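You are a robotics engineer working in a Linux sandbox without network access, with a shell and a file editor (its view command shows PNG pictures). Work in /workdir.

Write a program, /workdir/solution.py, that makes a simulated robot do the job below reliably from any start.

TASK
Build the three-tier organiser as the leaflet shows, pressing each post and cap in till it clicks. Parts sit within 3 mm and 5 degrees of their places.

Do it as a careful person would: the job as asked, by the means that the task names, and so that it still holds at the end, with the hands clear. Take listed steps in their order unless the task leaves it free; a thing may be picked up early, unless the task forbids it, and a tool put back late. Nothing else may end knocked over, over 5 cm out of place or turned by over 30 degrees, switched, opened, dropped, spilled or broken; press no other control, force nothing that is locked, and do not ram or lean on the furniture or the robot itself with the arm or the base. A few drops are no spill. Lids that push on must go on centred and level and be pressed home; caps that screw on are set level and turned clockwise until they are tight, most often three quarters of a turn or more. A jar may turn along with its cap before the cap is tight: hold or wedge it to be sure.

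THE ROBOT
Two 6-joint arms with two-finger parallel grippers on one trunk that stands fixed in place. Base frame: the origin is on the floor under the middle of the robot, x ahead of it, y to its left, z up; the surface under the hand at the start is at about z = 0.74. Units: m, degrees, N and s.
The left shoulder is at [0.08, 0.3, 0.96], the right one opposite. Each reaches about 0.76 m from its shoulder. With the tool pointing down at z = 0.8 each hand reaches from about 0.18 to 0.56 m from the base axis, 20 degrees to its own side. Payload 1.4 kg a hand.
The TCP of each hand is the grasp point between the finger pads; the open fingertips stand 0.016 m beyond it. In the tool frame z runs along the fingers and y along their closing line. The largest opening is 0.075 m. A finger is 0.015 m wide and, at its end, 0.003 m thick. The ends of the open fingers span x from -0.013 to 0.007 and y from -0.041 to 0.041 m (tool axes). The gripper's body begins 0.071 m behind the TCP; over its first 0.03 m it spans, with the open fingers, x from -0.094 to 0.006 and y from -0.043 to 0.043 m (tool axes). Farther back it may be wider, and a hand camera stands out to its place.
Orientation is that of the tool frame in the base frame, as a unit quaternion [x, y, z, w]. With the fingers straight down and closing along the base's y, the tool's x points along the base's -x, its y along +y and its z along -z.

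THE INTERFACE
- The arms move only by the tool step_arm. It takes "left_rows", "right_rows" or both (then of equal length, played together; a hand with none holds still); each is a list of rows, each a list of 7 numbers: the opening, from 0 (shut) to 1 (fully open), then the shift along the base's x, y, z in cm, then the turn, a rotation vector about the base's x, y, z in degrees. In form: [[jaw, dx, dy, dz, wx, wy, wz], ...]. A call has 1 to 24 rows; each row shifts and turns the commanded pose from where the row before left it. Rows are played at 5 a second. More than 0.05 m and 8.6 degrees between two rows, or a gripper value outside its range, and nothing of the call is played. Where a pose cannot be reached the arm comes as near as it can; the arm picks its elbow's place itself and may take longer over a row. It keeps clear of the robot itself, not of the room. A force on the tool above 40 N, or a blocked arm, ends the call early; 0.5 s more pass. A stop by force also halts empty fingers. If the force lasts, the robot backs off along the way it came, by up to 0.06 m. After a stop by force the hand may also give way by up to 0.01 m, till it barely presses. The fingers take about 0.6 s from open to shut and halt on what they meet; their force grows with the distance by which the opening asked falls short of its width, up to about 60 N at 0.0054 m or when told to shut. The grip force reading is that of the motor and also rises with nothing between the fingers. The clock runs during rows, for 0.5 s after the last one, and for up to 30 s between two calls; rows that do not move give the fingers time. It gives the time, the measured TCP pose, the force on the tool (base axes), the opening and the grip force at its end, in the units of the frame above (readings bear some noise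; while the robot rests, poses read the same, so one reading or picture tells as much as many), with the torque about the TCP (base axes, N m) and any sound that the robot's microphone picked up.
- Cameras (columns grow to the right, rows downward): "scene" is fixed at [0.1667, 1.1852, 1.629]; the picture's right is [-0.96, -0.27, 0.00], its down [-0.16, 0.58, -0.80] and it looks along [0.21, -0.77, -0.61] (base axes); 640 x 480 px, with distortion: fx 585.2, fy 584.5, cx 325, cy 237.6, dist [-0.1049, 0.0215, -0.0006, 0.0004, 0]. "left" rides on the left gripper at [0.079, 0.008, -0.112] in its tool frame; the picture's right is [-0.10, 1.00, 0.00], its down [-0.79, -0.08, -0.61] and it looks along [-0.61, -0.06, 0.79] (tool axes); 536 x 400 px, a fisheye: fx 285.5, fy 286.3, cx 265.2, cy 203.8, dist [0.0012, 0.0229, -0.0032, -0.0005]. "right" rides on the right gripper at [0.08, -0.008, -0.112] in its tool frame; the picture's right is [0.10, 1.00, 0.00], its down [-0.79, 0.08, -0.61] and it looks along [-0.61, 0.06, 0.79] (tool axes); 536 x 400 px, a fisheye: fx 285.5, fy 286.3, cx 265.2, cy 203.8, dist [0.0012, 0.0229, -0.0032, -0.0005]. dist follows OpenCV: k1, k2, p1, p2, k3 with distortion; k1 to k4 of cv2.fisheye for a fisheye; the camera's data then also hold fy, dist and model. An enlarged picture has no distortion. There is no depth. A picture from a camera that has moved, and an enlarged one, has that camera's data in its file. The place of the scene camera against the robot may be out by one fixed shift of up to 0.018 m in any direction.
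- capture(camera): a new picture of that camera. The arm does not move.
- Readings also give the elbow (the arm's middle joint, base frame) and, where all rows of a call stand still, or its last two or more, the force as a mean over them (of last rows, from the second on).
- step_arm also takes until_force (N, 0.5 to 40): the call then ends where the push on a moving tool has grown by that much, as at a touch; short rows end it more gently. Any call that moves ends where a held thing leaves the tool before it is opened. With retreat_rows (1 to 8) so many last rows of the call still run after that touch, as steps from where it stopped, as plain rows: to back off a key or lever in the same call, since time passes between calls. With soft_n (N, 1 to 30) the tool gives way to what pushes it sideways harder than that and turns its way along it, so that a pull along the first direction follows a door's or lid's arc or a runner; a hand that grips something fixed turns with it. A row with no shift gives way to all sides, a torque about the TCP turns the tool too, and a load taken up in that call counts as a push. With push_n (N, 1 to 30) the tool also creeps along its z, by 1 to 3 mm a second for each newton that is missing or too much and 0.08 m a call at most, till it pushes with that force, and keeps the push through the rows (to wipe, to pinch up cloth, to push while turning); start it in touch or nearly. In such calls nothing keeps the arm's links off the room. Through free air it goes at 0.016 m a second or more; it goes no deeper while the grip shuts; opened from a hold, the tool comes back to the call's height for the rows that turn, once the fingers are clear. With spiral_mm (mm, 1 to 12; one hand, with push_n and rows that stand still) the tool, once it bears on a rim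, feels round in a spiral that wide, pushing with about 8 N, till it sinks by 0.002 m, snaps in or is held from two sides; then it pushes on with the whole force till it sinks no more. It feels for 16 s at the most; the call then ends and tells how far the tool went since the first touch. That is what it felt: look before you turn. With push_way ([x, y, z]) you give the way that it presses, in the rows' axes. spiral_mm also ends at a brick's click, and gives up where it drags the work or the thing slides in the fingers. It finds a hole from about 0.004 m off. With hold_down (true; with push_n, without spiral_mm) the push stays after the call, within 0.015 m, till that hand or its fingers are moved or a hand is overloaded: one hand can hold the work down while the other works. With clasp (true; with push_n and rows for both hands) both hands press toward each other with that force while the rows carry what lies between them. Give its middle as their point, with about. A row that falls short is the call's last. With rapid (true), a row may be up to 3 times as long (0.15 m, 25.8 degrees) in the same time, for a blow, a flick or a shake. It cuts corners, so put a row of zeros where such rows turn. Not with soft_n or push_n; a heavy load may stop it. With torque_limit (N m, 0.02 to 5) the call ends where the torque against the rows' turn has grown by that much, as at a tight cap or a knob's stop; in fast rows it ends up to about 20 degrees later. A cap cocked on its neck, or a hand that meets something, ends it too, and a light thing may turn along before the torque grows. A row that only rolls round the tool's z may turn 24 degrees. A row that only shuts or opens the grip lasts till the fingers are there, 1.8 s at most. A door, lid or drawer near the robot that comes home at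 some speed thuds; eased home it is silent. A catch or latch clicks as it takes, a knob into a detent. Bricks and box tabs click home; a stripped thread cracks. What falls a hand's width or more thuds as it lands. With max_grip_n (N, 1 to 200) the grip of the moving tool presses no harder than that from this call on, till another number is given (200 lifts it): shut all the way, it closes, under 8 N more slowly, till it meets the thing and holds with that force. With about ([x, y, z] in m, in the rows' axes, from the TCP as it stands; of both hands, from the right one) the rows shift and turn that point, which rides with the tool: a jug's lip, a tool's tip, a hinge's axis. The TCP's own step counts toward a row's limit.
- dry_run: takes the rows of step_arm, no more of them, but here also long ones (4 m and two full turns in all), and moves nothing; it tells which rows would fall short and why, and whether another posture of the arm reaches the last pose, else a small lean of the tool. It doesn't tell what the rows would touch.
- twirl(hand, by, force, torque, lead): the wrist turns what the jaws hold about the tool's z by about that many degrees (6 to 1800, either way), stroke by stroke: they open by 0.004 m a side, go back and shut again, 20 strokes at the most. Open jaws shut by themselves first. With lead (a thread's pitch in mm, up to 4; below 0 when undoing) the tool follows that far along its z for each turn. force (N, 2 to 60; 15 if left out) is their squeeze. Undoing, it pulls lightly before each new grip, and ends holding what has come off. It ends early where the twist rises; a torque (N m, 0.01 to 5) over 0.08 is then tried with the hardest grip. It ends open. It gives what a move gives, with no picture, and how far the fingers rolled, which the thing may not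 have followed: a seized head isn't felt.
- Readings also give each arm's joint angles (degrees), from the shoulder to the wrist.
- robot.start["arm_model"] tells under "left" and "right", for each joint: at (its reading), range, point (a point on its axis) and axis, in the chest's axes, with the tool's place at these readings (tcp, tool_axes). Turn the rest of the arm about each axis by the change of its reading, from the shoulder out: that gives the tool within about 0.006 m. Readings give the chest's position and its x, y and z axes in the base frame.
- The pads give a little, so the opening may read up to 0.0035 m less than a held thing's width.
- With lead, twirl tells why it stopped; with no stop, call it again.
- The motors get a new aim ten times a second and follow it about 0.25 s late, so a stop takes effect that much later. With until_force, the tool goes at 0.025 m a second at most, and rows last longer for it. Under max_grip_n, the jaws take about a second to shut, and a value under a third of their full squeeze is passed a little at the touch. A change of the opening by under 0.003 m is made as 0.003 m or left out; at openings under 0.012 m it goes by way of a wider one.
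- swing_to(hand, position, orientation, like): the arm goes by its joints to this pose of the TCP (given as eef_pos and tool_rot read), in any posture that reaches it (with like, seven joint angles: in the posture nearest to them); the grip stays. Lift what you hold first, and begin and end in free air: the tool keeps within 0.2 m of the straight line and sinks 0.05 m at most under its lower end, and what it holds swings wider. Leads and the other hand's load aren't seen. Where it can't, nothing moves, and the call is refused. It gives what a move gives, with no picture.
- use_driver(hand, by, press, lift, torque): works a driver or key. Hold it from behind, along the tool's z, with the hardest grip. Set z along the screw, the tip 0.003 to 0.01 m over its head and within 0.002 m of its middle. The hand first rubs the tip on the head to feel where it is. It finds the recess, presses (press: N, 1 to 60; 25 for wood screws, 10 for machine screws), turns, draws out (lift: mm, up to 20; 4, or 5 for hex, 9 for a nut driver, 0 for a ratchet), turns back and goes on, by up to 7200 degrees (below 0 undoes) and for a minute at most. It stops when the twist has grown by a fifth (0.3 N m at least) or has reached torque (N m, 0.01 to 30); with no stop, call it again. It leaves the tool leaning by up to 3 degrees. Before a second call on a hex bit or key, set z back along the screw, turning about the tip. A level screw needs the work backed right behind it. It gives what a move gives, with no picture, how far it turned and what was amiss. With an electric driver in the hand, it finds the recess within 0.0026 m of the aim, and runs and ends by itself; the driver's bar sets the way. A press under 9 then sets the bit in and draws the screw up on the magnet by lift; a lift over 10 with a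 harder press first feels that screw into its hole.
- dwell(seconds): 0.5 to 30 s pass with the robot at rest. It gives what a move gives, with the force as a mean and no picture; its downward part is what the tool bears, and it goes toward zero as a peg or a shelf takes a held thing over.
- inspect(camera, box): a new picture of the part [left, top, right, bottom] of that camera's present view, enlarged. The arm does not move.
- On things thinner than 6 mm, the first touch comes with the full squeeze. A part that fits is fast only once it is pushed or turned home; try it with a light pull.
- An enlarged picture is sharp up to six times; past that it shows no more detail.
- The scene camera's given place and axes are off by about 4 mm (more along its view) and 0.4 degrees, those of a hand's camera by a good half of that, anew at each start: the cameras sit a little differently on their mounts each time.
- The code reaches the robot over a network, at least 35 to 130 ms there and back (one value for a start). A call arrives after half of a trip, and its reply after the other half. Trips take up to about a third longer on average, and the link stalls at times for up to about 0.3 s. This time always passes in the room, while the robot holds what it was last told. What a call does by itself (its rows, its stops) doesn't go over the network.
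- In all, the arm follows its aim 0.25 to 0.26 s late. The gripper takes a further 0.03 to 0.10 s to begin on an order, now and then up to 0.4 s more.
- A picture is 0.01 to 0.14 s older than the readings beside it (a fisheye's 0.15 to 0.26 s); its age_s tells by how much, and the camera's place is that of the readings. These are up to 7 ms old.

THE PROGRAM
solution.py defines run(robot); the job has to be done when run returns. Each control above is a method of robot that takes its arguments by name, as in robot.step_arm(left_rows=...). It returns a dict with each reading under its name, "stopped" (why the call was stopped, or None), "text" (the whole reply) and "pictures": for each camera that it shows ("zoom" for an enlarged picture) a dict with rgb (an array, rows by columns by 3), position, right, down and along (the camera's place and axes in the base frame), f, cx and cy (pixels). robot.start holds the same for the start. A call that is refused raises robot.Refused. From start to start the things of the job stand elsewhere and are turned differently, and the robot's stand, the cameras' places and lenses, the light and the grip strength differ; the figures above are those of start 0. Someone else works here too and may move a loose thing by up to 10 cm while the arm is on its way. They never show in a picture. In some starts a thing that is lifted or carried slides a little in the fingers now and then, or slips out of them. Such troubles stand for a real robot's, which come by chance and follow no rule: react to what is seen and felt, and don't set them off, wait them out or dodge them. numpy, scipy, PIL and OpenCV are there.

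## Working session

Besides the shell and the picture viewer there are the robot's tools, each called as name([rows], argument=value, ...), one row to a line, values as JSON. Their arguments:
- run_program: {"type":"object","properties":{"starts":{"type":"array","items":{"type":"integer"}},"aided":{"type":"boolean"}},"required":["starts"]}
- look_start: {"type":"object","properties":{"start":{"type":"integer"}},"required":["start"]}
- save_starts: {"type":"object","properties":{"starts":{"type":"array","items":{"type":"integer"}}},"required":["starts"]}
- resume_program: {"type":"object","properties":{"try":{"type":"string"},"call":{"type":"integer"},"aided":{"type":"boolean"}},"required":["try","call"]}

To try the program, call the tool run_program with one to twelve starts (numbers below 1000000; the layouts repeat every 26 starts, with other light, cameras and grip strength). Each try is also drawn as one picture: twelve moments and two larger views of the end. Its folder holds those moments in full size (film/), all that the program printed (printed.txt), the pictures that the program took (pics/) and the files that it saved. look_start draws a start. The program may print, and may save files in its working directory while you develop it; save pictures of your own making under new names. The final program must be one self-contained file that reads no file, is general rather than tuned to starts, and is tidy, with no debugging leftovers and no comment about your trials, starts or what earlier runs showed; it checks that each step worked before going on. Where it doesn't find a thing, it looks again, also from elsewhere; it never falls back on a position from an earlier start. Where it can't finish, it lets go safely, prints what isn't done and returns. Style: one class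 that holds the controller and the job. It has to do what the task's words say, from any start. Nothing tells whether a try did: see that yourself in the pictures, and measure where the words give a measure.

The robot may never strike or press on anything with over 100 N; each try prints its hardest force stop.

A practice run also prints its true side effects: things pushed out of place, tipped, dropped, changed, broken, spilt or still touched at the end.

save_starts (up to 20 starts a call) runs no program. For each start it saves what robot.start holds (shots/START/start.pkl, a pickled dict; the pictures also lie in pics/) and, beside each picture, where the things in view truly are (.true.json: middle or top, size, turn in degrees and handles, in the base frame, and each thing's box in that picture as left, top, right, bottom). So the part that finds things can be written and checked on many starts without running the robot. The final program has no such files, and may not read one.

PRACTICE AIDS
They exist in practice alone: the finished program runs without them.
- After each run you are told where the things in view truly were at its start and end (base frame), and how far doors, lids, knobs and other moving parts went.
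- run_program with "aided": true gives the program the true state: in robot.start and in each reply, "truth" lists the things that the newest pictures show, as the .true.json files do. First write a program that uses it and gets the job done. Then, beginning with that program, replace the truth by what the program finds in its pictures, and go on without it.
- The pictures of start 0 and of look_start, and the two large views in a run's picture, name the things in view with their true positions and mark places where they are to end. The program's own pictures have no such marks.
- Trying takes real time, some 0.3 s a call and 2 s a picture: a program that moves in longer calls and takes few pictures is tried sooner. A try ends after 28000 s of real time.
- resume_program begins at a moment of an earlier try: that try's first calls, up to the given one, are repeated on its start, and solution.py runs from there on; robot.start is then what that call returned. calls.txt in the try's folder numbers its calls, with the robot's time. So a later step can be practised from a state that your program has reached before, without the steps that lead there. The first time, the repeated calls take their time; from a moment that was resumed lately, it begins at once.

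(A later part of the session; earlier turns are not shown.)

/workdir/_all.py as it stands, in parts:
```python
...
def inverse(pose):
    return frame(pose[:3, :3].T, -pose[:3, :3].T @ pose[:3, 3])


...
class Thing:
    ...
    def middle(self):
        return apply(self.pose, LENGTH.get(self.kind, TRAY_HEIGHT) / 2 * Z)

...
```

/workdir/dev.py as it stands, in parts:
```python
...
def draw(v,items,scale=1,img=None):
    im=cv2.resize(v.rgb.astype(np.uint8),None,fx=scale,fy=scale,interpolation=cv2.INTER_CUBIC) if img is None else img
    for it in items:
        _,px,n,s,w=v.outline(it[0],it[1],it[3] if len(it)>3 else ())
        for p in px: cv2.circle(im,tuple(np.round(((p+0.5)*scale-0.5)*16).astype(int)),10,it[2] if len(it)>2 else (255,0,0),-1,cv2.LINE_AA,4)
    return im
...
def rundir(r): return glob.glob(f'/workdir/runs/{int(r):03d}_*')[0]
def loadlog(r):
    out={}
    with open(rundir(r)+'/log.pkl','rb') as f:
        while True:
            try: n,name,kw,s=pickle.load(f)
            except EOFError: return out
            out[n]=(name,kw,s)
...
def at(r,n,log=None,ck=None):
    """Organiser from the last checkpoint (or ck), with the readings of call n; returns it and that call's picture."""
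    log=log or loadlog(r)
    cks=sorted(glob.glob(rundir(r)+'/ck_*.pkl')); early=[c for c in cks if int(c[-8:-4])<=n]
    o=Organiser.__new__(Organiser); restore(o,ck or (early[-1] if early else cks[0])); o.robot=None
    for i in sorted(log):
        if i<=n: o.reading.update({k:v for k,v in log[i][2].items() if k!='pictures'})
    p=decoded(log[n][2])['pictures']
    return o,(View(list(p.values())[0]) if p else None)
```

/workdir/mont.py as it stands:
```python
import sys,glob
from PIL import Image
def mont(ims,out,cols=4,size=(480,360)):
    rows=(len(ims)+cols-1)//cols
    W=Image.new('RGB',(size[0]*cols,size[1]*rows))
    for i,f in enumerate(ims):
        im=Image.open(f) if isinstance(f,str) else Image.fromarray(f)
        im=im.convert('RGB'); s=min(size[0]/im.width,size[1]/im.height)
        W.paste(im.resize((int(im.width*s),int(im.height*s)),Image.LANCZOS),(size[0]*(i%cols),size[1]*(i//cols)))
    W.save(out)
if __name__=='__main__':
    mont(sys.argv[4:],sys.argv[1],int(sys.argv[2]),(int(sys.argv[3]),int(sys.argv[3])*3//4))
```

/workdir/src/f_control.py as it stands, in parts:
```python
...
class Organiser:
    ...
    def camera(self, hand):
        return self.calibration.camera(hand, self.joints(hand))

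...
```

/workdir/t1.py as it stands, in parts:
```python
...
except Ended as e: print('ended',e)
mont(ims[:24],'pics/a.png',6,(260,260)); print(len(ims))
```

run_program(starts=[1], aided=true)

```text
start 1: the program crashed; ended at 245 s after 180 calls; force stops 0; side effects: none; picture: runs/014_start1/film.png
truly, at the start (base frame, m): small cream tray middle [0.527, 0.002, 0.759], turned 177.0 degrees; small green tray middle [0.533, 0.299, 0.755], turned 68.0 degrees; small blue tray middle [0.551, -0.377, 0.755], turned -89.0 degrees; long post middle [0.282, 0.243, 0.8], turned -87.0 degrees; long post middle [0.284, 0.195, 0.8], turned -87.0 degrees; long post middle [0.286, 0.147, 0.8], turned -87.0 degrees; long post middle [0.288, 0.099, 0.8], turned -87.0 degrees; short post middle [0.606, -0.217, 0.75], turned 78.0 degrees; short post middle [0.406, -0.496, 0.75], turned 143.0 degrees; short post middle [0.271, -0.264, 0.75], turned 64.0 degrees; short post middle [0.353, -0.148, 0.75], turned -144.0 degrees; post cap middle [0.391, 0.1, 0.753], turned -104.0 degrees; post cap middle [0.347, 0.319, 0.753], turned -162.0 degrees; post cap middle [0.392, -0.4, 0.753], turned 167.0 degrees; post cap middle [0.503, -0.22, 0.753], turned -2.0 degrees; post holder middle [0.33, -0.37, 0.75], turned -90.0 degrees
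truly, at the end (base frame, m): small cream tray middle [0.37, -0.033, 0.759], turned -106.0 degrees; small green tray middle [0.533, 0.299, 0.755], turned 68.0 degrees; small blue tray middle [0.551, -0.377, 0.755], turned -89.0 degrees; long post middle [0.282, 0.243, 0.8], turned -87.0 degrees; long post middle [0.284, 0.195, 0.8], turned -87.0 degrees; long post middle [0.286, 0.147, 0.8], turned -87.0 degrees; long post middle [0.288, 0.099, 0.8], turned -87.0 degrees; short post middle [0.606, -0.217, 0.75], turned 78.0 degrees; short post middle [0.406, -0.496, 0.75], turned 143.0 degrees; short post middle [0.271, -0.264, 0.75], turned 64.0 degrees; short post middle [0.361, 0.189, 0.75], turned 156.0 degrees; post cap middle [0.434, -0.254, 0.753], turned -149.0 degrees; post cap middle [0.347, 0.319, 0.753], turned -162.0 degrees; post cap middle [0.392, -0.4, 0.753], turned 167.0 degrees; post cap middle [0.503, -0.22, 0.753], turned -2.0 degrees; post holder middle [0.283, 0.219, 0.75], turned -87.0 degrees
real 186.62334060668945
Traceback (most recent call last):
  File "solution.py", line 1930, in run
    try: o.build()
         ~~~~~~~^^
  File "solution.py", line 1827, in build
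    self.add_part(kind)
    ~~~~~~~~~~~~~^^^^^^
  File "solution.py", line 1810, in add_part
    return self.transfer(stage or self.plan_aside(parts[0]))
                                                  ~~~~~^^^
IndexError: list index out of range
```

```bash
cd /workdir; cat > nt.sh <<'EOF'
#!/bin/bash
d=$(ls -d /workdir/runs/$(printf %03d $1)_*)
grep -v -E "^(relocate|sight|load|settled|width|down|[0-9]+\.0 .*\]$)" $d/notes.txt | cut -c1-140 | tail -${2:-70}; echo ...; tail -${3:-6} $d/notes.txt
EOF
chmod +x nt.sh; ./nt.sh 14
```

```text
[ck 106 t=120] surveyed
site [ 0.37 -0.03] 75.0 2
transfer cap right cost 0.2 beta -24 pick [51. 52. 76. 27. 90. -4.] place [  8.  28. 122.   6.  92.  -3.]
transfer short left cost 3.6 beta 54 pick [ 48.  64.  59.  52.  54. -96.] place [ 33.  34. 115.  41. 122. 108.]
transfer cream right cost 0.6 beta -24 pick [ 31.  56.  69.  36. 105.  30.] place [ 33.  40.  99.  23.  76. -41.]
[ck 180 t=245] long
...
sight cream 0.77 441 [-0.19  0.11 -0.22]
settled [0.78 0.86 1.04]
width 0.0025 50.2
load cream 0.74 449 [ 0.77 -0.06  1.28] [-0.17 -0.12  0.08]
sight cream 0.8 448 [ 1.12 -0.25 -0.04]
[ck 180 t=245] long
```

```bash
cd /workdir; cat > t8.py <<'EOF'
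from dev import *
r=int(sys.argv[1]); log=loadlog(r); ims=[]
end=int(sorted(glob.glob(rundir(r)+'/ck_*.pkl'))[0][-8:-4])
for n,(name,kw,_) in log.items():
    if name=='capture' and n<=end and kw['camera'] in sys.argv[2:]:
        o,v=at(r,n,log); h=kw['camera']; into=inverse(o.camera(h))
        im=draw(v,[(t.shape,into@t.pose) for t in o.things]); cv2.putText(im,f'{n}',(5,30),0,0.8,(255,255,0),2); ims.append(im)
print([(t.kind,t.middle[:2].round(2).tolist()) for t in o.things])
mont(ims,'pics/a.png',3,(536,400))
EOF
python3 t8.py 14 left
```

```text
[('cream', [0.52, 0.0]), ('blue', [0.55, -0.37]), ('short', [0.61, -0.21]), ('cap', [0.5, -0.22]), ('green', [0.53, 0.3]), ('cap', [0.39, 0.11]), ('holder', [0.33, -0.32]), ('short', [0.27, -0.26]), ('short', [0.41, -0.49]), ('short', [0.35, -0.14]), ('cap', [0.39, -0.39]), ('cap', [0.34, 0.32])]
```

View /workdir/pics/a.png

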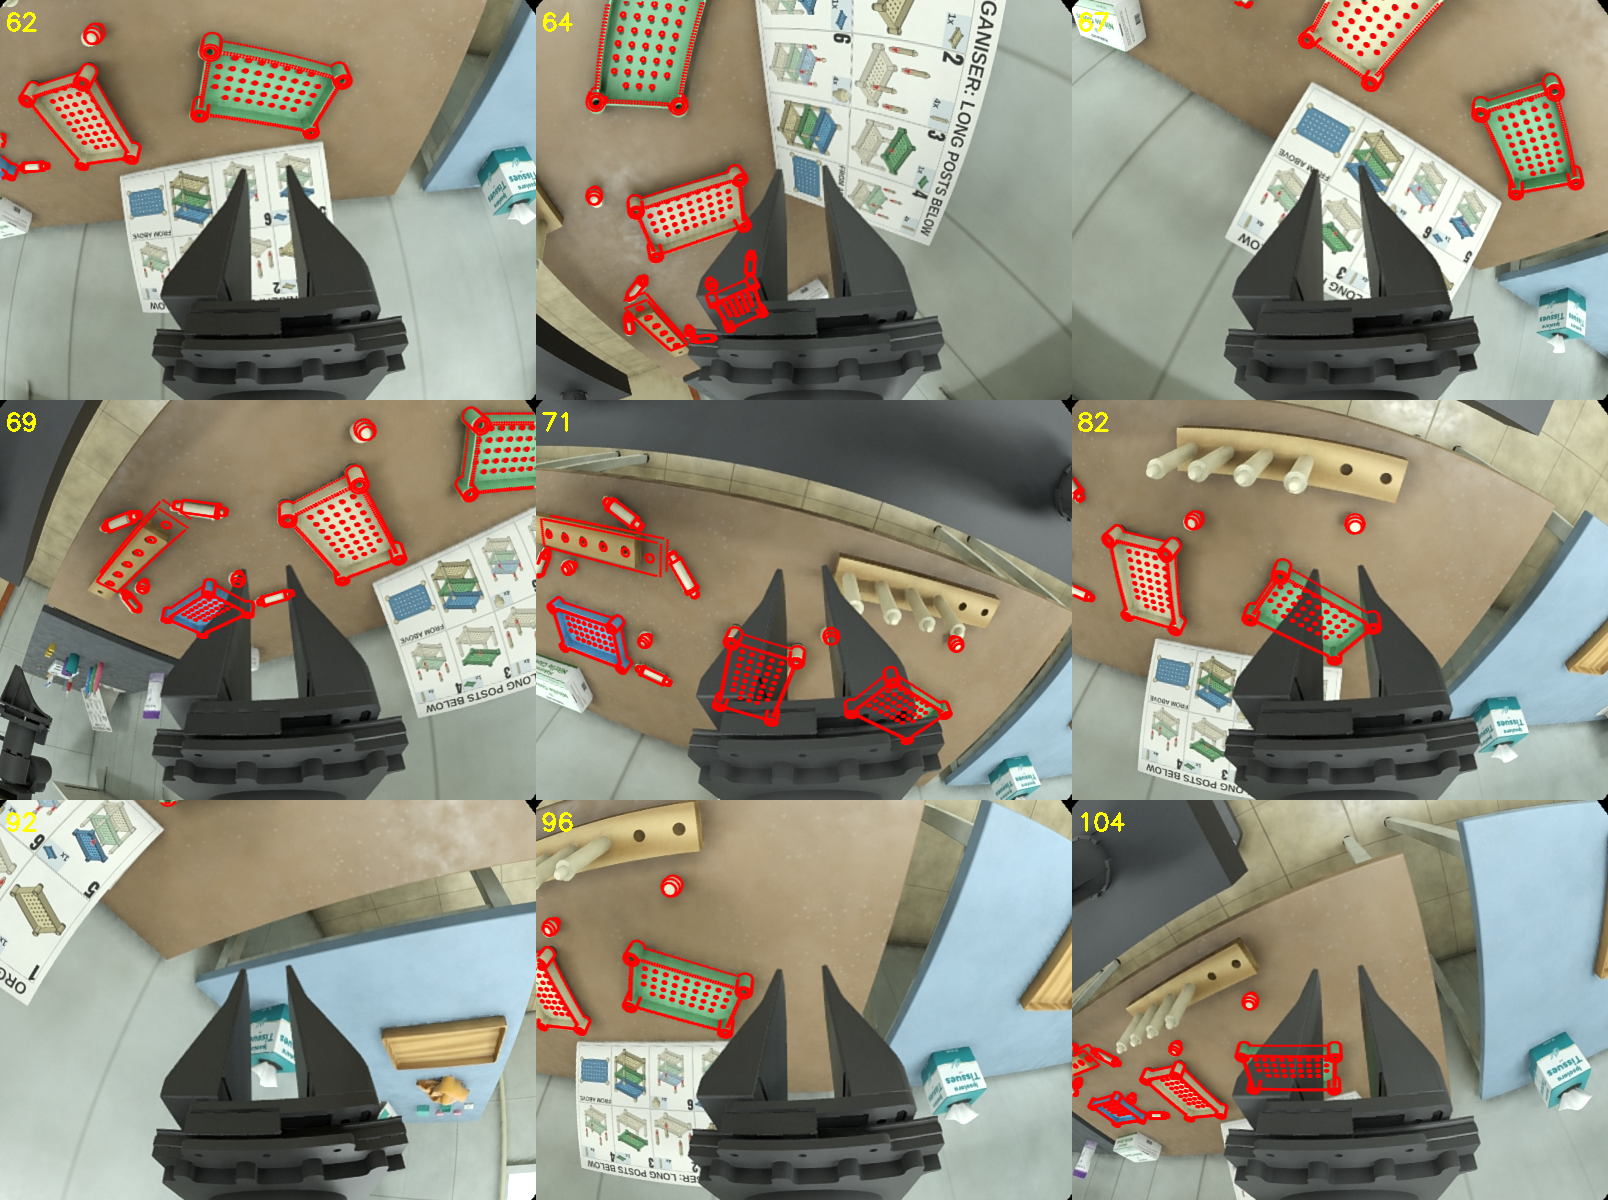

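```bash
cd /workdir && wc -l src/*.py && cat src/a_base.py src/b_shapes.py
```

```text
  180 src/a_base.py
  279 src/b_shapes.py
  152 src/c_vision.py
   97 src/d_calib.py
  163 src/e_world.py
   86 src/ee_grasps.py
  167 src/f_control.py
  245 src/g_see.py
   82 src/h_move.py
  144 src/i_plan.py
   83 src/j_handle.py
  154 src/k_build.py
 1832 total
"""Builds the three-tier organiser: cream tray, long posts, green tray, short posts, blue tray, caps."""
import math
from functools import lru_cache

import cv2
import numpy as np
from scipy.spatial import cKDTree
from scipy.spatial.transform import Rotation

X, Y, Z = np.eye(3)
HANDS = ("left", "right")
SIDE = {"left": 1.0, "right": -1.0}
OTHER = {"left": "right", "right": "left"}
TABLE = 0.74


# ---------------------------------------------------------------- rigid motions

def unit(v):
    v = np.asarray(v, float)
    return v / (np.linalg.norm(v, axis=-1, keepdims=True) + 1e-12)


def turn(vector):
    """Rotation matrix of a rotation vector in radians."""
    return cv2.Rodrigues(np.asarray(vector, float).reshape(3, 1))[0]


def turn_of(matrix):
    """Rotation vector of a rotation matrix."""
    return Rotation.from_matrix(matrix[:3, :3]).as_rotvec()


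def spin(axis, degrees):
    return turn(np.asarray(axis, float) * math.radians(degrees))


def frame(rotation=None, position=(0.0, 0.0, 0.0)):
    out = np.eye(4)
    if rotation is not None:
        out[:3, :3] = rotation
    out[:3, 3] = position
    return out


def spins(axis, radians):
    """Rotation matrices (n, 3, 3) about one unit axis."""
    cross = np.cross(np.eye(3), axis)
    radians = np.asarray(radians, float)[:, None, None]
    return np.eye(3) + np.sin(radians) * cross + (1 - np.cos(radians)) * (cross @ cross)


def frames(rotations, positions):
    out = np.tile(np.eye(4), (len(rotations), 1, 1))
    out[:, :3, :3], out[:, :3, 3] = rotations, positions
    return out


def inverse(pose):
    return frame(pose[:3, :3].T, -pose[:3, :3].T @ pose[:3, 3])


def apply(pose, points):
    return np.asarray(points, float) @ pose[:3, :3].T + pose[:3, 3]


def shifted(pose, shift):
    return frame(pose[:3, :3], pose[:3, 3] + shift)


def angle_between(a, b):
    return math.degrees(math.acos(float(np.clip(unit(a) @ unit(b), -1.0, 1.0))))


def aligning(a, b):
    """The smallest rotation that takes direction a to direction b."""
    a, b = unit(a), unit(b)
    axis = np.cross(a, b)
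    if np.linalg.norm(axis) < 1e-9:
        axis = np.cross(a, X if abs(a[0]) < 0.9 else Y)
    return spin(unit(axis), angle_between(a, b))


def apart(a, b):
    """Distance and angle (degrees) between two poses."""
    return (float(np.linalg.norm(a[:3, 3] - b[:3, 3])),
            math.degrees(np.linalg.norm(turn_of(a[:3, :3] @ b[:3, :3].T))))


def blend(a, b, share):
    return frame(turn(share * turn_of(b[:3, :3] @ a[:3, :3].T)) @ a[:3, :3],
                 a[:3, 3] + share * (b[:3, 3] - a[:3, 3]))


def nudged(pose, change):
    """The pose shifted and turned along its own axes by a six-vector."""
    return pose @ frame(turn(change[3:]), change[:3])


def change_between(pose, other):
    step = inverse(pose) @ other
    return np.r_[step[:3, 3], turn_of(step)]


def yaw_of(pose):
    return math.degrees(math.atan2(pose[1, 0], pose[0, 0]))


def wrap(degrees, period=360.0):
    return (degrees + period / 2) % period - period / 2


# ---------------------------------------------------------------- arm kinematics
# Joint vectors have six angles in degrees, without the model's idle third joint.

UPPER_ARM, FOREARM, FOREARM_BEND = 0.264, math.hypot(0.245, 0.06), math.atan2(0.06, 0.245)
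WRIST_LINK = 0.074
WRIST_IN_TOOL = np.array([-0.044, 0.0, -0.1663])
LOW = np.array([-148.0, -88.0, 24.0, -88.0, 10.0, -118.0])
HIGH = np.array([173.0, 118.0, 155.0, 88.0, 170.0, 118.0])
STIFFNESS = np.array([80.0, 80.0, 80.0, 10.0, 10.0, 10.0])
DEAD_BAND = np.array([0.25, 0.8, 0.55, 0.6, 0.6, 0.45])
JOINT_LEVERS = np.radians([0.45, 0.4, 0.35, 0.25, 0.2, 0.12])


def arm_base(hand):
    return np.array([0.06, 0.3 * SIDE[hand], 0.96])


def arm_chain(hand, q):
    """Tool poses (n, 4, 4), and the places and axes of the six joints (n, 6, 3), for joint vectors."""
    q = np.radians(np.asarray(q, float).reshape(-1, 6))
    s = SIDE[hand]
    rot, place = np.eye(3), arm_base(hand)
    places, axes = [], []
    for axis, angle, link in ((-s * Z, q[:, 0], (0.02, 0, 0)), (Y, q[:, 1], (0, 0, UPPER_ARM)),
                              (Y, q[:, 2] - math.pi / 2, (0.245, 0, 0.06)),
                              (Y, q[:, 3] - math.pi / 2, (0, 0, -WRIST_LINK)),
                              (s * X, q[:, 4] - math.pi / 2, (0, 0, 0)),
                              (s * Z, q[:, 5], WRIST_IN_TOOL * [1, -1, 1])):
        rot = rot @ spins(axis, angle)
        places.append(np.broadcast_to(place, (len(q), 3)))
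        axes.append(rot @ axis)
        place = place + rot @ link
    return frames(rot * [-1, 1, -1], place), np.stack(places, 1), np.stack(axes, 1)


def arm_solve(hand, poses):
    """Elbow-up joint vectors (n, 6) for tool poses; beyond its reach the arm comes out stretched."""
    poses = np.asarray(poses).reshape(-1, 4, 4)
    s = SIDE[hand]
    rot = poses[:, :3, :3]
    w = poses[:, :3, 3] + rot @ WRIST_IN_TOOL - arm_base(hand)
    heading = np.arctan2(w[:, 1], w[:, 0])
    out = np.stack([np.cos(heading), np.sin(heading), 0 * heading], 1)
    z = rot[:, :, 2]
    roll = np.arcsin(np.clip((z * np.cross(Z, out)).sum(1), -1, 1))
    lean = np.arctan2((z * out).sum(1), -z[:, 2])
    axis = out * np.cos(lean)[:, None] + Z * np.sin(lean)[:, None]
    twist = np.arctan2(-(rot[:, :, 1] * axis).sum(1), -(rot[:, :, 0] * axis).sum(1))
    r = np.hypot(w[:, 0], w[:, 1]) - 0.02 - WRIST_LINK * np.sin(lean)
    h = w[:, 2] + WRIST_LINK * np.cos(lean)
    bend = np.arccos(np.clip((r * r + h * h - UPPER_ARM ** 2 - FOREARM ** 2) / (2 * UPPER_ARM * FOREARM), -1, 1))
    q2 = np.arctan2(r, h) - np.arctan2(FOREARM * np.sin(bend), UPPER_ARM + FOREARM * np.cos(bend))
    q3 = bend + FOREARM_BEND
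    return np.degrees(np.stack([-s * heading, q2, q3, math.pi - lean - q2 - q3, math.pi / 2 + s * roll,
                                s * twist], 1))


def joint_room(q):
    """Degrees from the nearest joint limit; an almost stretched elbow counts as a limit."""
    return np.minimum(q - LOW, HIGH - q).min(-1)


def wind_up(hand, q, force, point=(0.0, 0.0, 0.0)):
    """Degrees by which the commands must lead the joints for a point of the tool to exert a force."""
    poses, places, axes = arm_chain(hand, q)
    lever = (poses[:, :3, :3] @ point + poses[:, :3, 3])[:, None] - places
    angles = np.degrees(np.cross(axes, lever) @ force / STIFFNESS)
    return angles + DEAD_BAND * np.tanh(angles / DEAD_BAND / 2)


# ---------------------------------------------------------------- shapes of the parts

PEG, PEG_RADIUS, BODY_RADIUS, KNOB_RADIUS = 0.014, 0.006, 0.0095, 0.0114
TOP_PEG, COLLAR = 0.012, 0.004
POST_LENGTH = {"long": 0.106, "short": 0.081}
CAP_PEG, CAP_LENGTH = 0.012, 0.027
TRAY_HEIGHT, WALL_HEIGHT, WALL, FLOOR, FOOT = 0.030, 0.0255, 0.003, 0.0028, 0.008
SOCKETS = np.array([[0.087, 0.0544, 0], [-0.087, 0.0544, 0], [-0.087, -0.0544, 0], [0.087, -0.0544, 0]])
GRID = (0.01781, 0.01781)
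WALLS = (0.087, 0.0544)
BORE, MOUTH, MOUTH_DEPTH, PERFORATION = 0.0062, 0.008, 0.002, 0.0027
HOLDER_SIZE, HOLDER_HOLE = np.array([0.28, 0.056, 0.021]), 0.0069
HOLDER_HOLES = np.array([[0.048 * (i - 2.5), 0.0, HOLDER_SIZE[2]] for i in range(6)])


class Shape:
    """A rigid thing made of upright cylinders and boxes, with the edges that a camera sees on it.

    A crease is a sample of an edge between two faces: point, tangent, the two faces' normals, weight.
    A flank is a cone's side, whose outline depends on the viewpoint: x, y, z0, r0, z1, r1.
    """

    def __init__(self):
        self.cylinders, self.boxes = np.zeros((0, 5)), np.zeros((0, 6))
        self.creases, self.flanks = np.zeros((0, 13)), np.zeros((0, 6))

    def add_creases(self, points, tangents, first, second, weight):
        columns = [np.broadcast_to(v, points.shape) for v in (points, tangents, first, second)]
        self.creases = np.vstack([self.creases, np.column_stack(columns + [np.full(len(points), weight)])])

    def add_ring(self, centre, radius, first, second, count, weight=1.0):
        """A circular edge; its faces' normals are given as (outward, upward)."""
        a = (np.arange(count) + 0.5) * 2 * math.pi / count
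        out = np.column_stack([np.cos(a), np.sin(a), 0 * a])
        self.add_creases(centre + radius * out, np.cross(Z, out), first[0] * out + first[1] * Z,
                         second[0] * out + second[1] * Z, weight)

    def add_line(self, a, b, first, second, weight=1.0):
        a, b = np.asarray(a, float), np.asarray(b, float)
        share = np.linspace(0.03, 0.97, max(3, int(np.linalg.norm(b - a) / 0.004)))[:, None]
        self.add_creases(a + share * (b - a), unit(b - a), first, second, weight)

    def add_turned(self, profile, centre=(0.0, 0.0, 0.0), count=32):
        """A solid of revolution; the profile lists (z, radius) from below, from the axis to the axis."""
        centre = np.asarray(centre, float)
        normals = [unit([b[0] - a[0], a[1] - b[1]]) for a, b in zip(profile, profile[1:])]
        for (z, r), before, after in zip(profile[1:], normals, normals[1:]):
            convex = before[0] * after[1] - before[1] * after[0] > 0
            self.add_ring(centre + z * Z, r, before, after, count if r > 0.007 else count * 2 // 3,
                          1.0 if convex else 0.3)
        for (z0, r0), (z1, r1) in zip(profile, profile[1:]):
            if z1 > z0:
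                z0, z1 = z0 + centre[2], z1 + centre[2]
                self.flanks = np.vstack([self.flanks, [*centre[:2], z0, r0, z1, r1]])
                self.cylinders = np.vstack([self.cylinders, [*centre[:2], z0, z1, min(r0, r1)]])

    def add_box(self, low, high):
        self.boxes = np.vstack([self.boxes, np.r_[low, high]])

    def joined(self, other, shift):
        out = Shape()
        x, y, z = shift
        out.cylinders = np.vstack([self.cylinders, other.cylinders + [x, y, z, z, 0]])
        out.boxes = np.vstack([self.boxes, other.boxes + [x, y, z, x, y, z]])
        out.flanks = np.vstack([self.flanks, other.flanks + [x, y, z, 0, z, 0]])
        out.creases = np.vstack([self.creases, other.creases + np.r_[x, y, z, np.zeros(10)]])
        return out

    def bounds(self):
        x, y, z0, z1, r = self.cylinders.T
        corners = np.vstack([self.boxes.reshape(-1, 3), np.column_stack([x - r, y - r, z0]),
                             np.column_stack([x + r, y + r, z1])])
        return corners.min(0), corners.max(0)

    def hides(self, eye, points, grow=-0.0003):
        """Which lines of sight from the eye to the points pass through the solid."""
        ray = points - eye
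        ray = np.where(np.abs(ray) < 1e-9, 1e-9, ray)[:, None, :]
        hidden = np.zeros(len(points), bool)
        if len(self.boxes):
            a, b = (self.boxes[:, :3] - grow - eye) / ray, (self.boxes[:, 3:] + grow - eye) / ray
            enter, leave = np.minimum(a, b).max(2), np.maximum(a, b).min(2)
            hidden |= (np.maximum(enter, 0) < np.minimum(leave, 1)).any(1)
        if len(self.cylinders):
            c = self.cylinders
            off = eye[:2] - c[:, :2]
            square, mixed = (ray[..., :2] ** 2).sum(2), (ray[..., :2] * off).sum(2)
            root = np.sqrt(np.maximum(mixed ** 2 - square * ((off ** 2).sum(1) - (c[:, 4] + grow) ** 2), 0))
            a, b = (c[:, 2] - grow - eye[2]) / ray[..., 2], (c[:, 3] + grow - eye[2]) / ray[..., 2]
            enter = np.maximum((-mixed - root) / square, np.minimum(a, b))
            leave = np.minimum((-mixed + root) / square, np.maximum(a, b))
            hidden |= (np.maximum(enter, 0) < np.minimum(leave, 1)).any(1)
        return hidden

    def edges(self, eye):
        """Visible edge samples: points, tangents, outward directions (zero on inner edges), weights."""
        c = self.creases
        sight = unit(eye - c[:, :3])
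        first, second = (c[:, 6:9] * sight).sum(1), (c[:, 9:12] * sight).sum(1)
        outline = first * second < 0
        outward = (c[:, 6:9] + c[:, 9:12]) * outline[:, None]
        seen = np.maximum(first, second) > 0.05
        rows = [np.column_stack([c[:, :6], outward, c[:, 12] * np.where(outline, 1.0, 0.4)])[seen]]
        for x, y, z0, r0, z1, r1 in self.flanks:
            off = eye - [x, y, z0]
            cosine = (r0 + off[2] * (r1 - r0) / (z1 - z0)) / (math.hypot(off[0], off[1]) + 1e-9)
            if abs(cosine) < 0.98:
                count = max(1, int((z1 - z0) / 0.0015))
                share = ((np.arange(count) + 0.5) / count)[:, None]
                for sign in (-1, 1):
                    angle = math.atan2(off[1], off[0]) + sign * math.acos(cosine)
                    out = np.array([math.cos(angle), math.sin(angle), 0])
                    a, b = [x, y, z0] + r0 * out, [x, y, z1] + r1 * out
                    rows.append(np.column_stack([a + share * (b - a),
                                                 np.tile(np.r_[unit(b - a), out, 1.0], (count, 1))]))
        rows = np.vstack(rows)
        rows = rows[~self.hides(eye, rows[:, :3])]
        return rows[:, :3], rows[:, 3:6], rows[:, 6:9], rows[:, 9]

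    def gap(self, points):
        """Signed distance of points from the solid."""
        p = points[:, None, :]
        best = np.full(len(points), 1.0)
        if len(self.boxes):
            d = np.maximum(self.boxes[:, :3] - p, p - self.boxes[:, 3:])
            best = np.minimum(best, (np.linalg.norm(np.maximum(d, 0), axis=2) + np.minimum(d.max(2), 0)).min(1))
        if len(self.cylinders):
            c = self.cylinders
            radial = np.hypot(p[..., 0] - c[:, 0], p[..., 1] - c[:, 1]) - c[:, 4]
            axial = np.maximum(c[:, 2] - p[..., 2], p[..., 2] - c[:, 3])
            d = np.hypot(np.maximum(radial, 0), np.maximum(axial, 0)) + np.minimum(np.maximum(radial, axial), 0)
            best = np.minimum(best, d.min(1))
        return best


def post_shape(length):
    """A post, with its origin at the tip of its lower peg."""
    seat = length - TOP_PEG
    shape = Shape()
    shape.add_turned([(0, 0), (0, 0.0045), (0.002, PEG_RADIUS), (PEG, PEG_RADIUS), (PEG, BODY_RADIUS),
                      (seat - COLLAR, BODY_RADIUS), (seat - COLLAR, 0.0108), (seat, 0.0108), (seat, PEG_RADIUS),
                      (length - 0.003, PEG_RADIUS), (length, 0.0038), (length, 0)])
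    return shape


def cap_shape():
    """A cap, with its origin at the tip of its peg."""
    shape = Shape()
    shape.add_turned([(0, 0), (0, 0.0045), (0.002, PEG_RADIUS), (CAP_PEG, PEG_RADIUS), (CAP_PEG, KNOB_RADIUS),
                      (0.022, KNOB_RADIUS), (CAP_LENGTH, 0.0085), (CAP_LENGTH, 0)])
    return shape


def tray_shape(feet):
    """A tray, with its origin in the middle of its underside."""
    shape = Shape()
    for socket in SOCKETS:
        shape.add_turned([(0, 0), (0, KNOB_RADIUS), (TRAY_HEIGHT, KNOB_RADIUS), (TRAY_HEIGHT, 0)], socket)
        shape.cylinders[-1, 3] -= MOUTH_DEPTH
        shape.add_ring(socket + TRAY_HEIGHT * Z, MOUTH, (0, 1), (-0.7, 0.7), 24, 0.5)
        shape.add_ring(socket + (TRAY_HEIGHT - MOUTH_DEPTH) * Z, BORE, (-0.7, 0.7), (-1, 0), 24, 1.5)
        if feet:
            shape.cylinders = np.vstack([shape.cylinders, [*socket[:2], -FOOT, 0, 0.0105]])
    shape.add_box([-WALLS[0], -WALLS[1], 0], [WALLS[0], WALLS[1], FLOOR])
    for out, along, reach, half in ((X, Y, WALLS[0], WALLS[1]), (Y, X, WALLS[1], WALLS[0])):
        for out in (out, -out):
            a, b = out * reach - along * (half - 0.012), out * reach + along * (half - 0.012)
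            corners = np.array([a - out * WALL / 2, b + out * WALL / 2 + WALL_HEIGHT * Z])
            shape.add_box(corners.min(0), corners.max(0))
            for face, z, normal in ((out, WALL_HEIGHT, Z), (-out, WALL_HEIGHT, Z), (out, 0, -Z)):
                shift = face * WALL / 2 + z * Z
                shape.add_line(a + shift, b + shift, face, normal, 0.6)
    for i in range(-4, 5):
        for j in range(-2, 3):
            if abs(i) + abs(j) < 6:
                shape.add_ring(np.array([GRID[0] * i, GRID[1] * j, FLOOR]), PERFORATION, (0, 1), (-1, 0), 10)
    return shape


def holder_shape():
    """A post holder, with its origin in the middle of its underside."""
    shape = Shape()
    half = HOLDER_SIZE / 2
    shape.add_box([-half[0], -half[1], 0], [half[0], half[1], HOLDER_SIZE[2]])
    for out, along in ((X, Y), (-X, Y), (Y, X), (-Y, X)):
        for z, normal, weight in ((HOLDER_SIZE[2], Z, 0.6), (0, -Z, 0.2)):
            middle = out * half + z * Z
            shape.add_line(middle - along * half, middle + along * half, out, normal, weight)
    for hole in HOLDER_HOLES:
        shape.add_ring(hole, HOLDER_HOLE, (0, 1), (-1, 0), 24, 1.5)
    return shape


def chest_shape():
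    """The robot's chest and shoulders, in the base frame."""
    shape = Shape()
    shape.add_box([-0.15, -0.47, 0.6], [0.16, 0.47, 0.9])
    for hand in HANDS:
        shape.add_turned([(-0.1, 0), (-0.1, 0.07), (0.15, 0.07), (0.15, 0)], arm_base(hand))
    return shape


CHEST = chest_shape()
SHAPES = {"cream": tray_shape(True), "green": tray_shape(False), "blue": tray_shape(False),
          "long": post_shape(POST_LENGTH["long"]), "short": post_shape(POST_LENGTH["short"]),
          "cap": cap_shape(), "holder": holder_shape()}


# ---------------------------------------------------------------- shape of the gripper, in the tool frame

FULL_OPENING, FINGERTIP = 0.075, 0.016
GRIPPER_OUTLINE = ((0.007, FINGERTIP), (-0.005, FINGERTIP), (-0.097, -0.058), (0.098, -0.11))


def finger_section(z):
    """A finger's far x, and how far its inner and outer face stand out from the opening, at tool z."""
    return (np.interp(z, [-0.058, -0.048, -0.033, FINGERTIP], [-0.097, -0.070, -0.048, -0.005]),
            np.interp(z, [-0.07, FINGERTIP], [0.003, 0.0]),
            np.interp(z, [-0.06, -0.012, FINGERTIP], [0.027, 0.0085, 0.003]))


@lru_cache(16)
def gripper_shape(opening):
    shape = Shape()
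    shape.add_box([-0.094, -0.045, -0.092], [0.007, 0.045, -0.068])
    shape.add_box([-0.073, -0.029, -0.2], [-0.015, 0.029, -0.092])
    levels = [FINGERTIP, 0.012, 0.007, 0.001, -0.006, -0.013, -0.02, -0.027, -0.034, -0.042, -0.05, -0.058, -0.076]
    for side in (-1, 1):
        for front, back in zip(levels, levels[1:]):
            far, _, outer = finger_section(back)
            ys = sorted(side * (opening / 2 + np.array([finger_section(front)[1], outer])))
            shape.add_box([far, ys[0], back], [0.007, ys[1], front])

        def corner(x, z, face):
            return x, side * (opening / 2 + finger_section(z)[face]), z

        inward, slant = -side * Y, unit([-0.75, 0, 0.66])
        for _ in range(3):
            shape.add_line(corner(0.0065, 0.0155, 1), corner(0.0065, 0.0155, 2), X, Z, 2.0)
        shape.add_line(corner(0.005, FINGERTIP, 1), corner(-0.004, FINGERTIP, 1), inward, Z, 2.0)
        shape.add_line(corner(-0.006, 0.0149, 1), corner(-0.045, -0.0296, 1), inward, slant)
        for front, back in ((0.014, -0.012), (-0.012, -0.045)):
            shape.add_line(corner(0.006, front, 2), corner(0.006, back, 2), X, -inward)
    return shape


@lru_cache(None)
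def gripper_balls(hand, opening):
    """Balls (x, y, z, radius) that fill the gripper, the wrist and the hand's camera."""
    balls = [(x, y, -0.08, 0.013) for x in np.linspace(-0.083, -0.004, 5) for y in np.linspace(-0.034, 0.034, 4)]
    balls += [(x, 0.004 * SIDE[hand], -0.122, 0.009) for x in np.linspace(-0.005, 0.07, 7)]
    balls += [(-0.044, 0, -0.108, 0.033), (-0.044, 0, -0.138, 0.033), (-0.082, 0, -0.101, 0.015),
              (-0.05, 0, -0.18, 0.052), (0.087, 0.008 * SIDE[hand], -0.12, 0.018)]
    for z in (0.0145, 0.01, 0.005, -0.001, -0.008, -0.016, -0.025, -0.035, -0.047, -0.061):
        far, inner, outer = finger_section(z)
        r = (outer - inner) / 2
        for x in np.linspace(far + r, 0.007 - r, int((0.007 - far - 2 * r) / max(0.007, 1.4 * r)) + 2):
            balls += [(x, side * (opening / 2 + inner + r), z, r) for side in (-1, 1)]
    return np.array(balls)


@lru_cache(None)
def part_balls(kind):
    """Balls (x, y, z, radius) that fill a part."""
    if kind == "cap":
        return np.array([(0, 0, 0.006, 0.006), (0, 0, 0.017, 0.012)])
    if kind in POST_LENGTH:
        length = POST_LENGTH[kind]
        return np.array([(0, 0, 0.006, 0.006), (0, 0, length - 0.006, 0.006)]
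                        + [(0, 0, z, 0.0105) for z in np.linspace(0.022, length - 0.017, 7)])
    heights = (0.003, 0.011, 0.02) if kind == "cream" else (0.011, 0.02)
    balls = [(x, y, z, KNOB_RADIUS) for x, y, _ in SOCKETS for z in heights]
    for x in np.linspace(-WALLS[0], WALLS[0], 13):
        for y in np.linspace(-WALLS[1], WALLS[1], 8):
            rim = abs(x) == WALLS[0] or abs(y) == WALLS[1]
            balls += [(x, y, z, 0.003) for z in ((0.003, WALL_HEIGHT - 0.003) if rim else (0.003,))]
    return np.array(balls)
```

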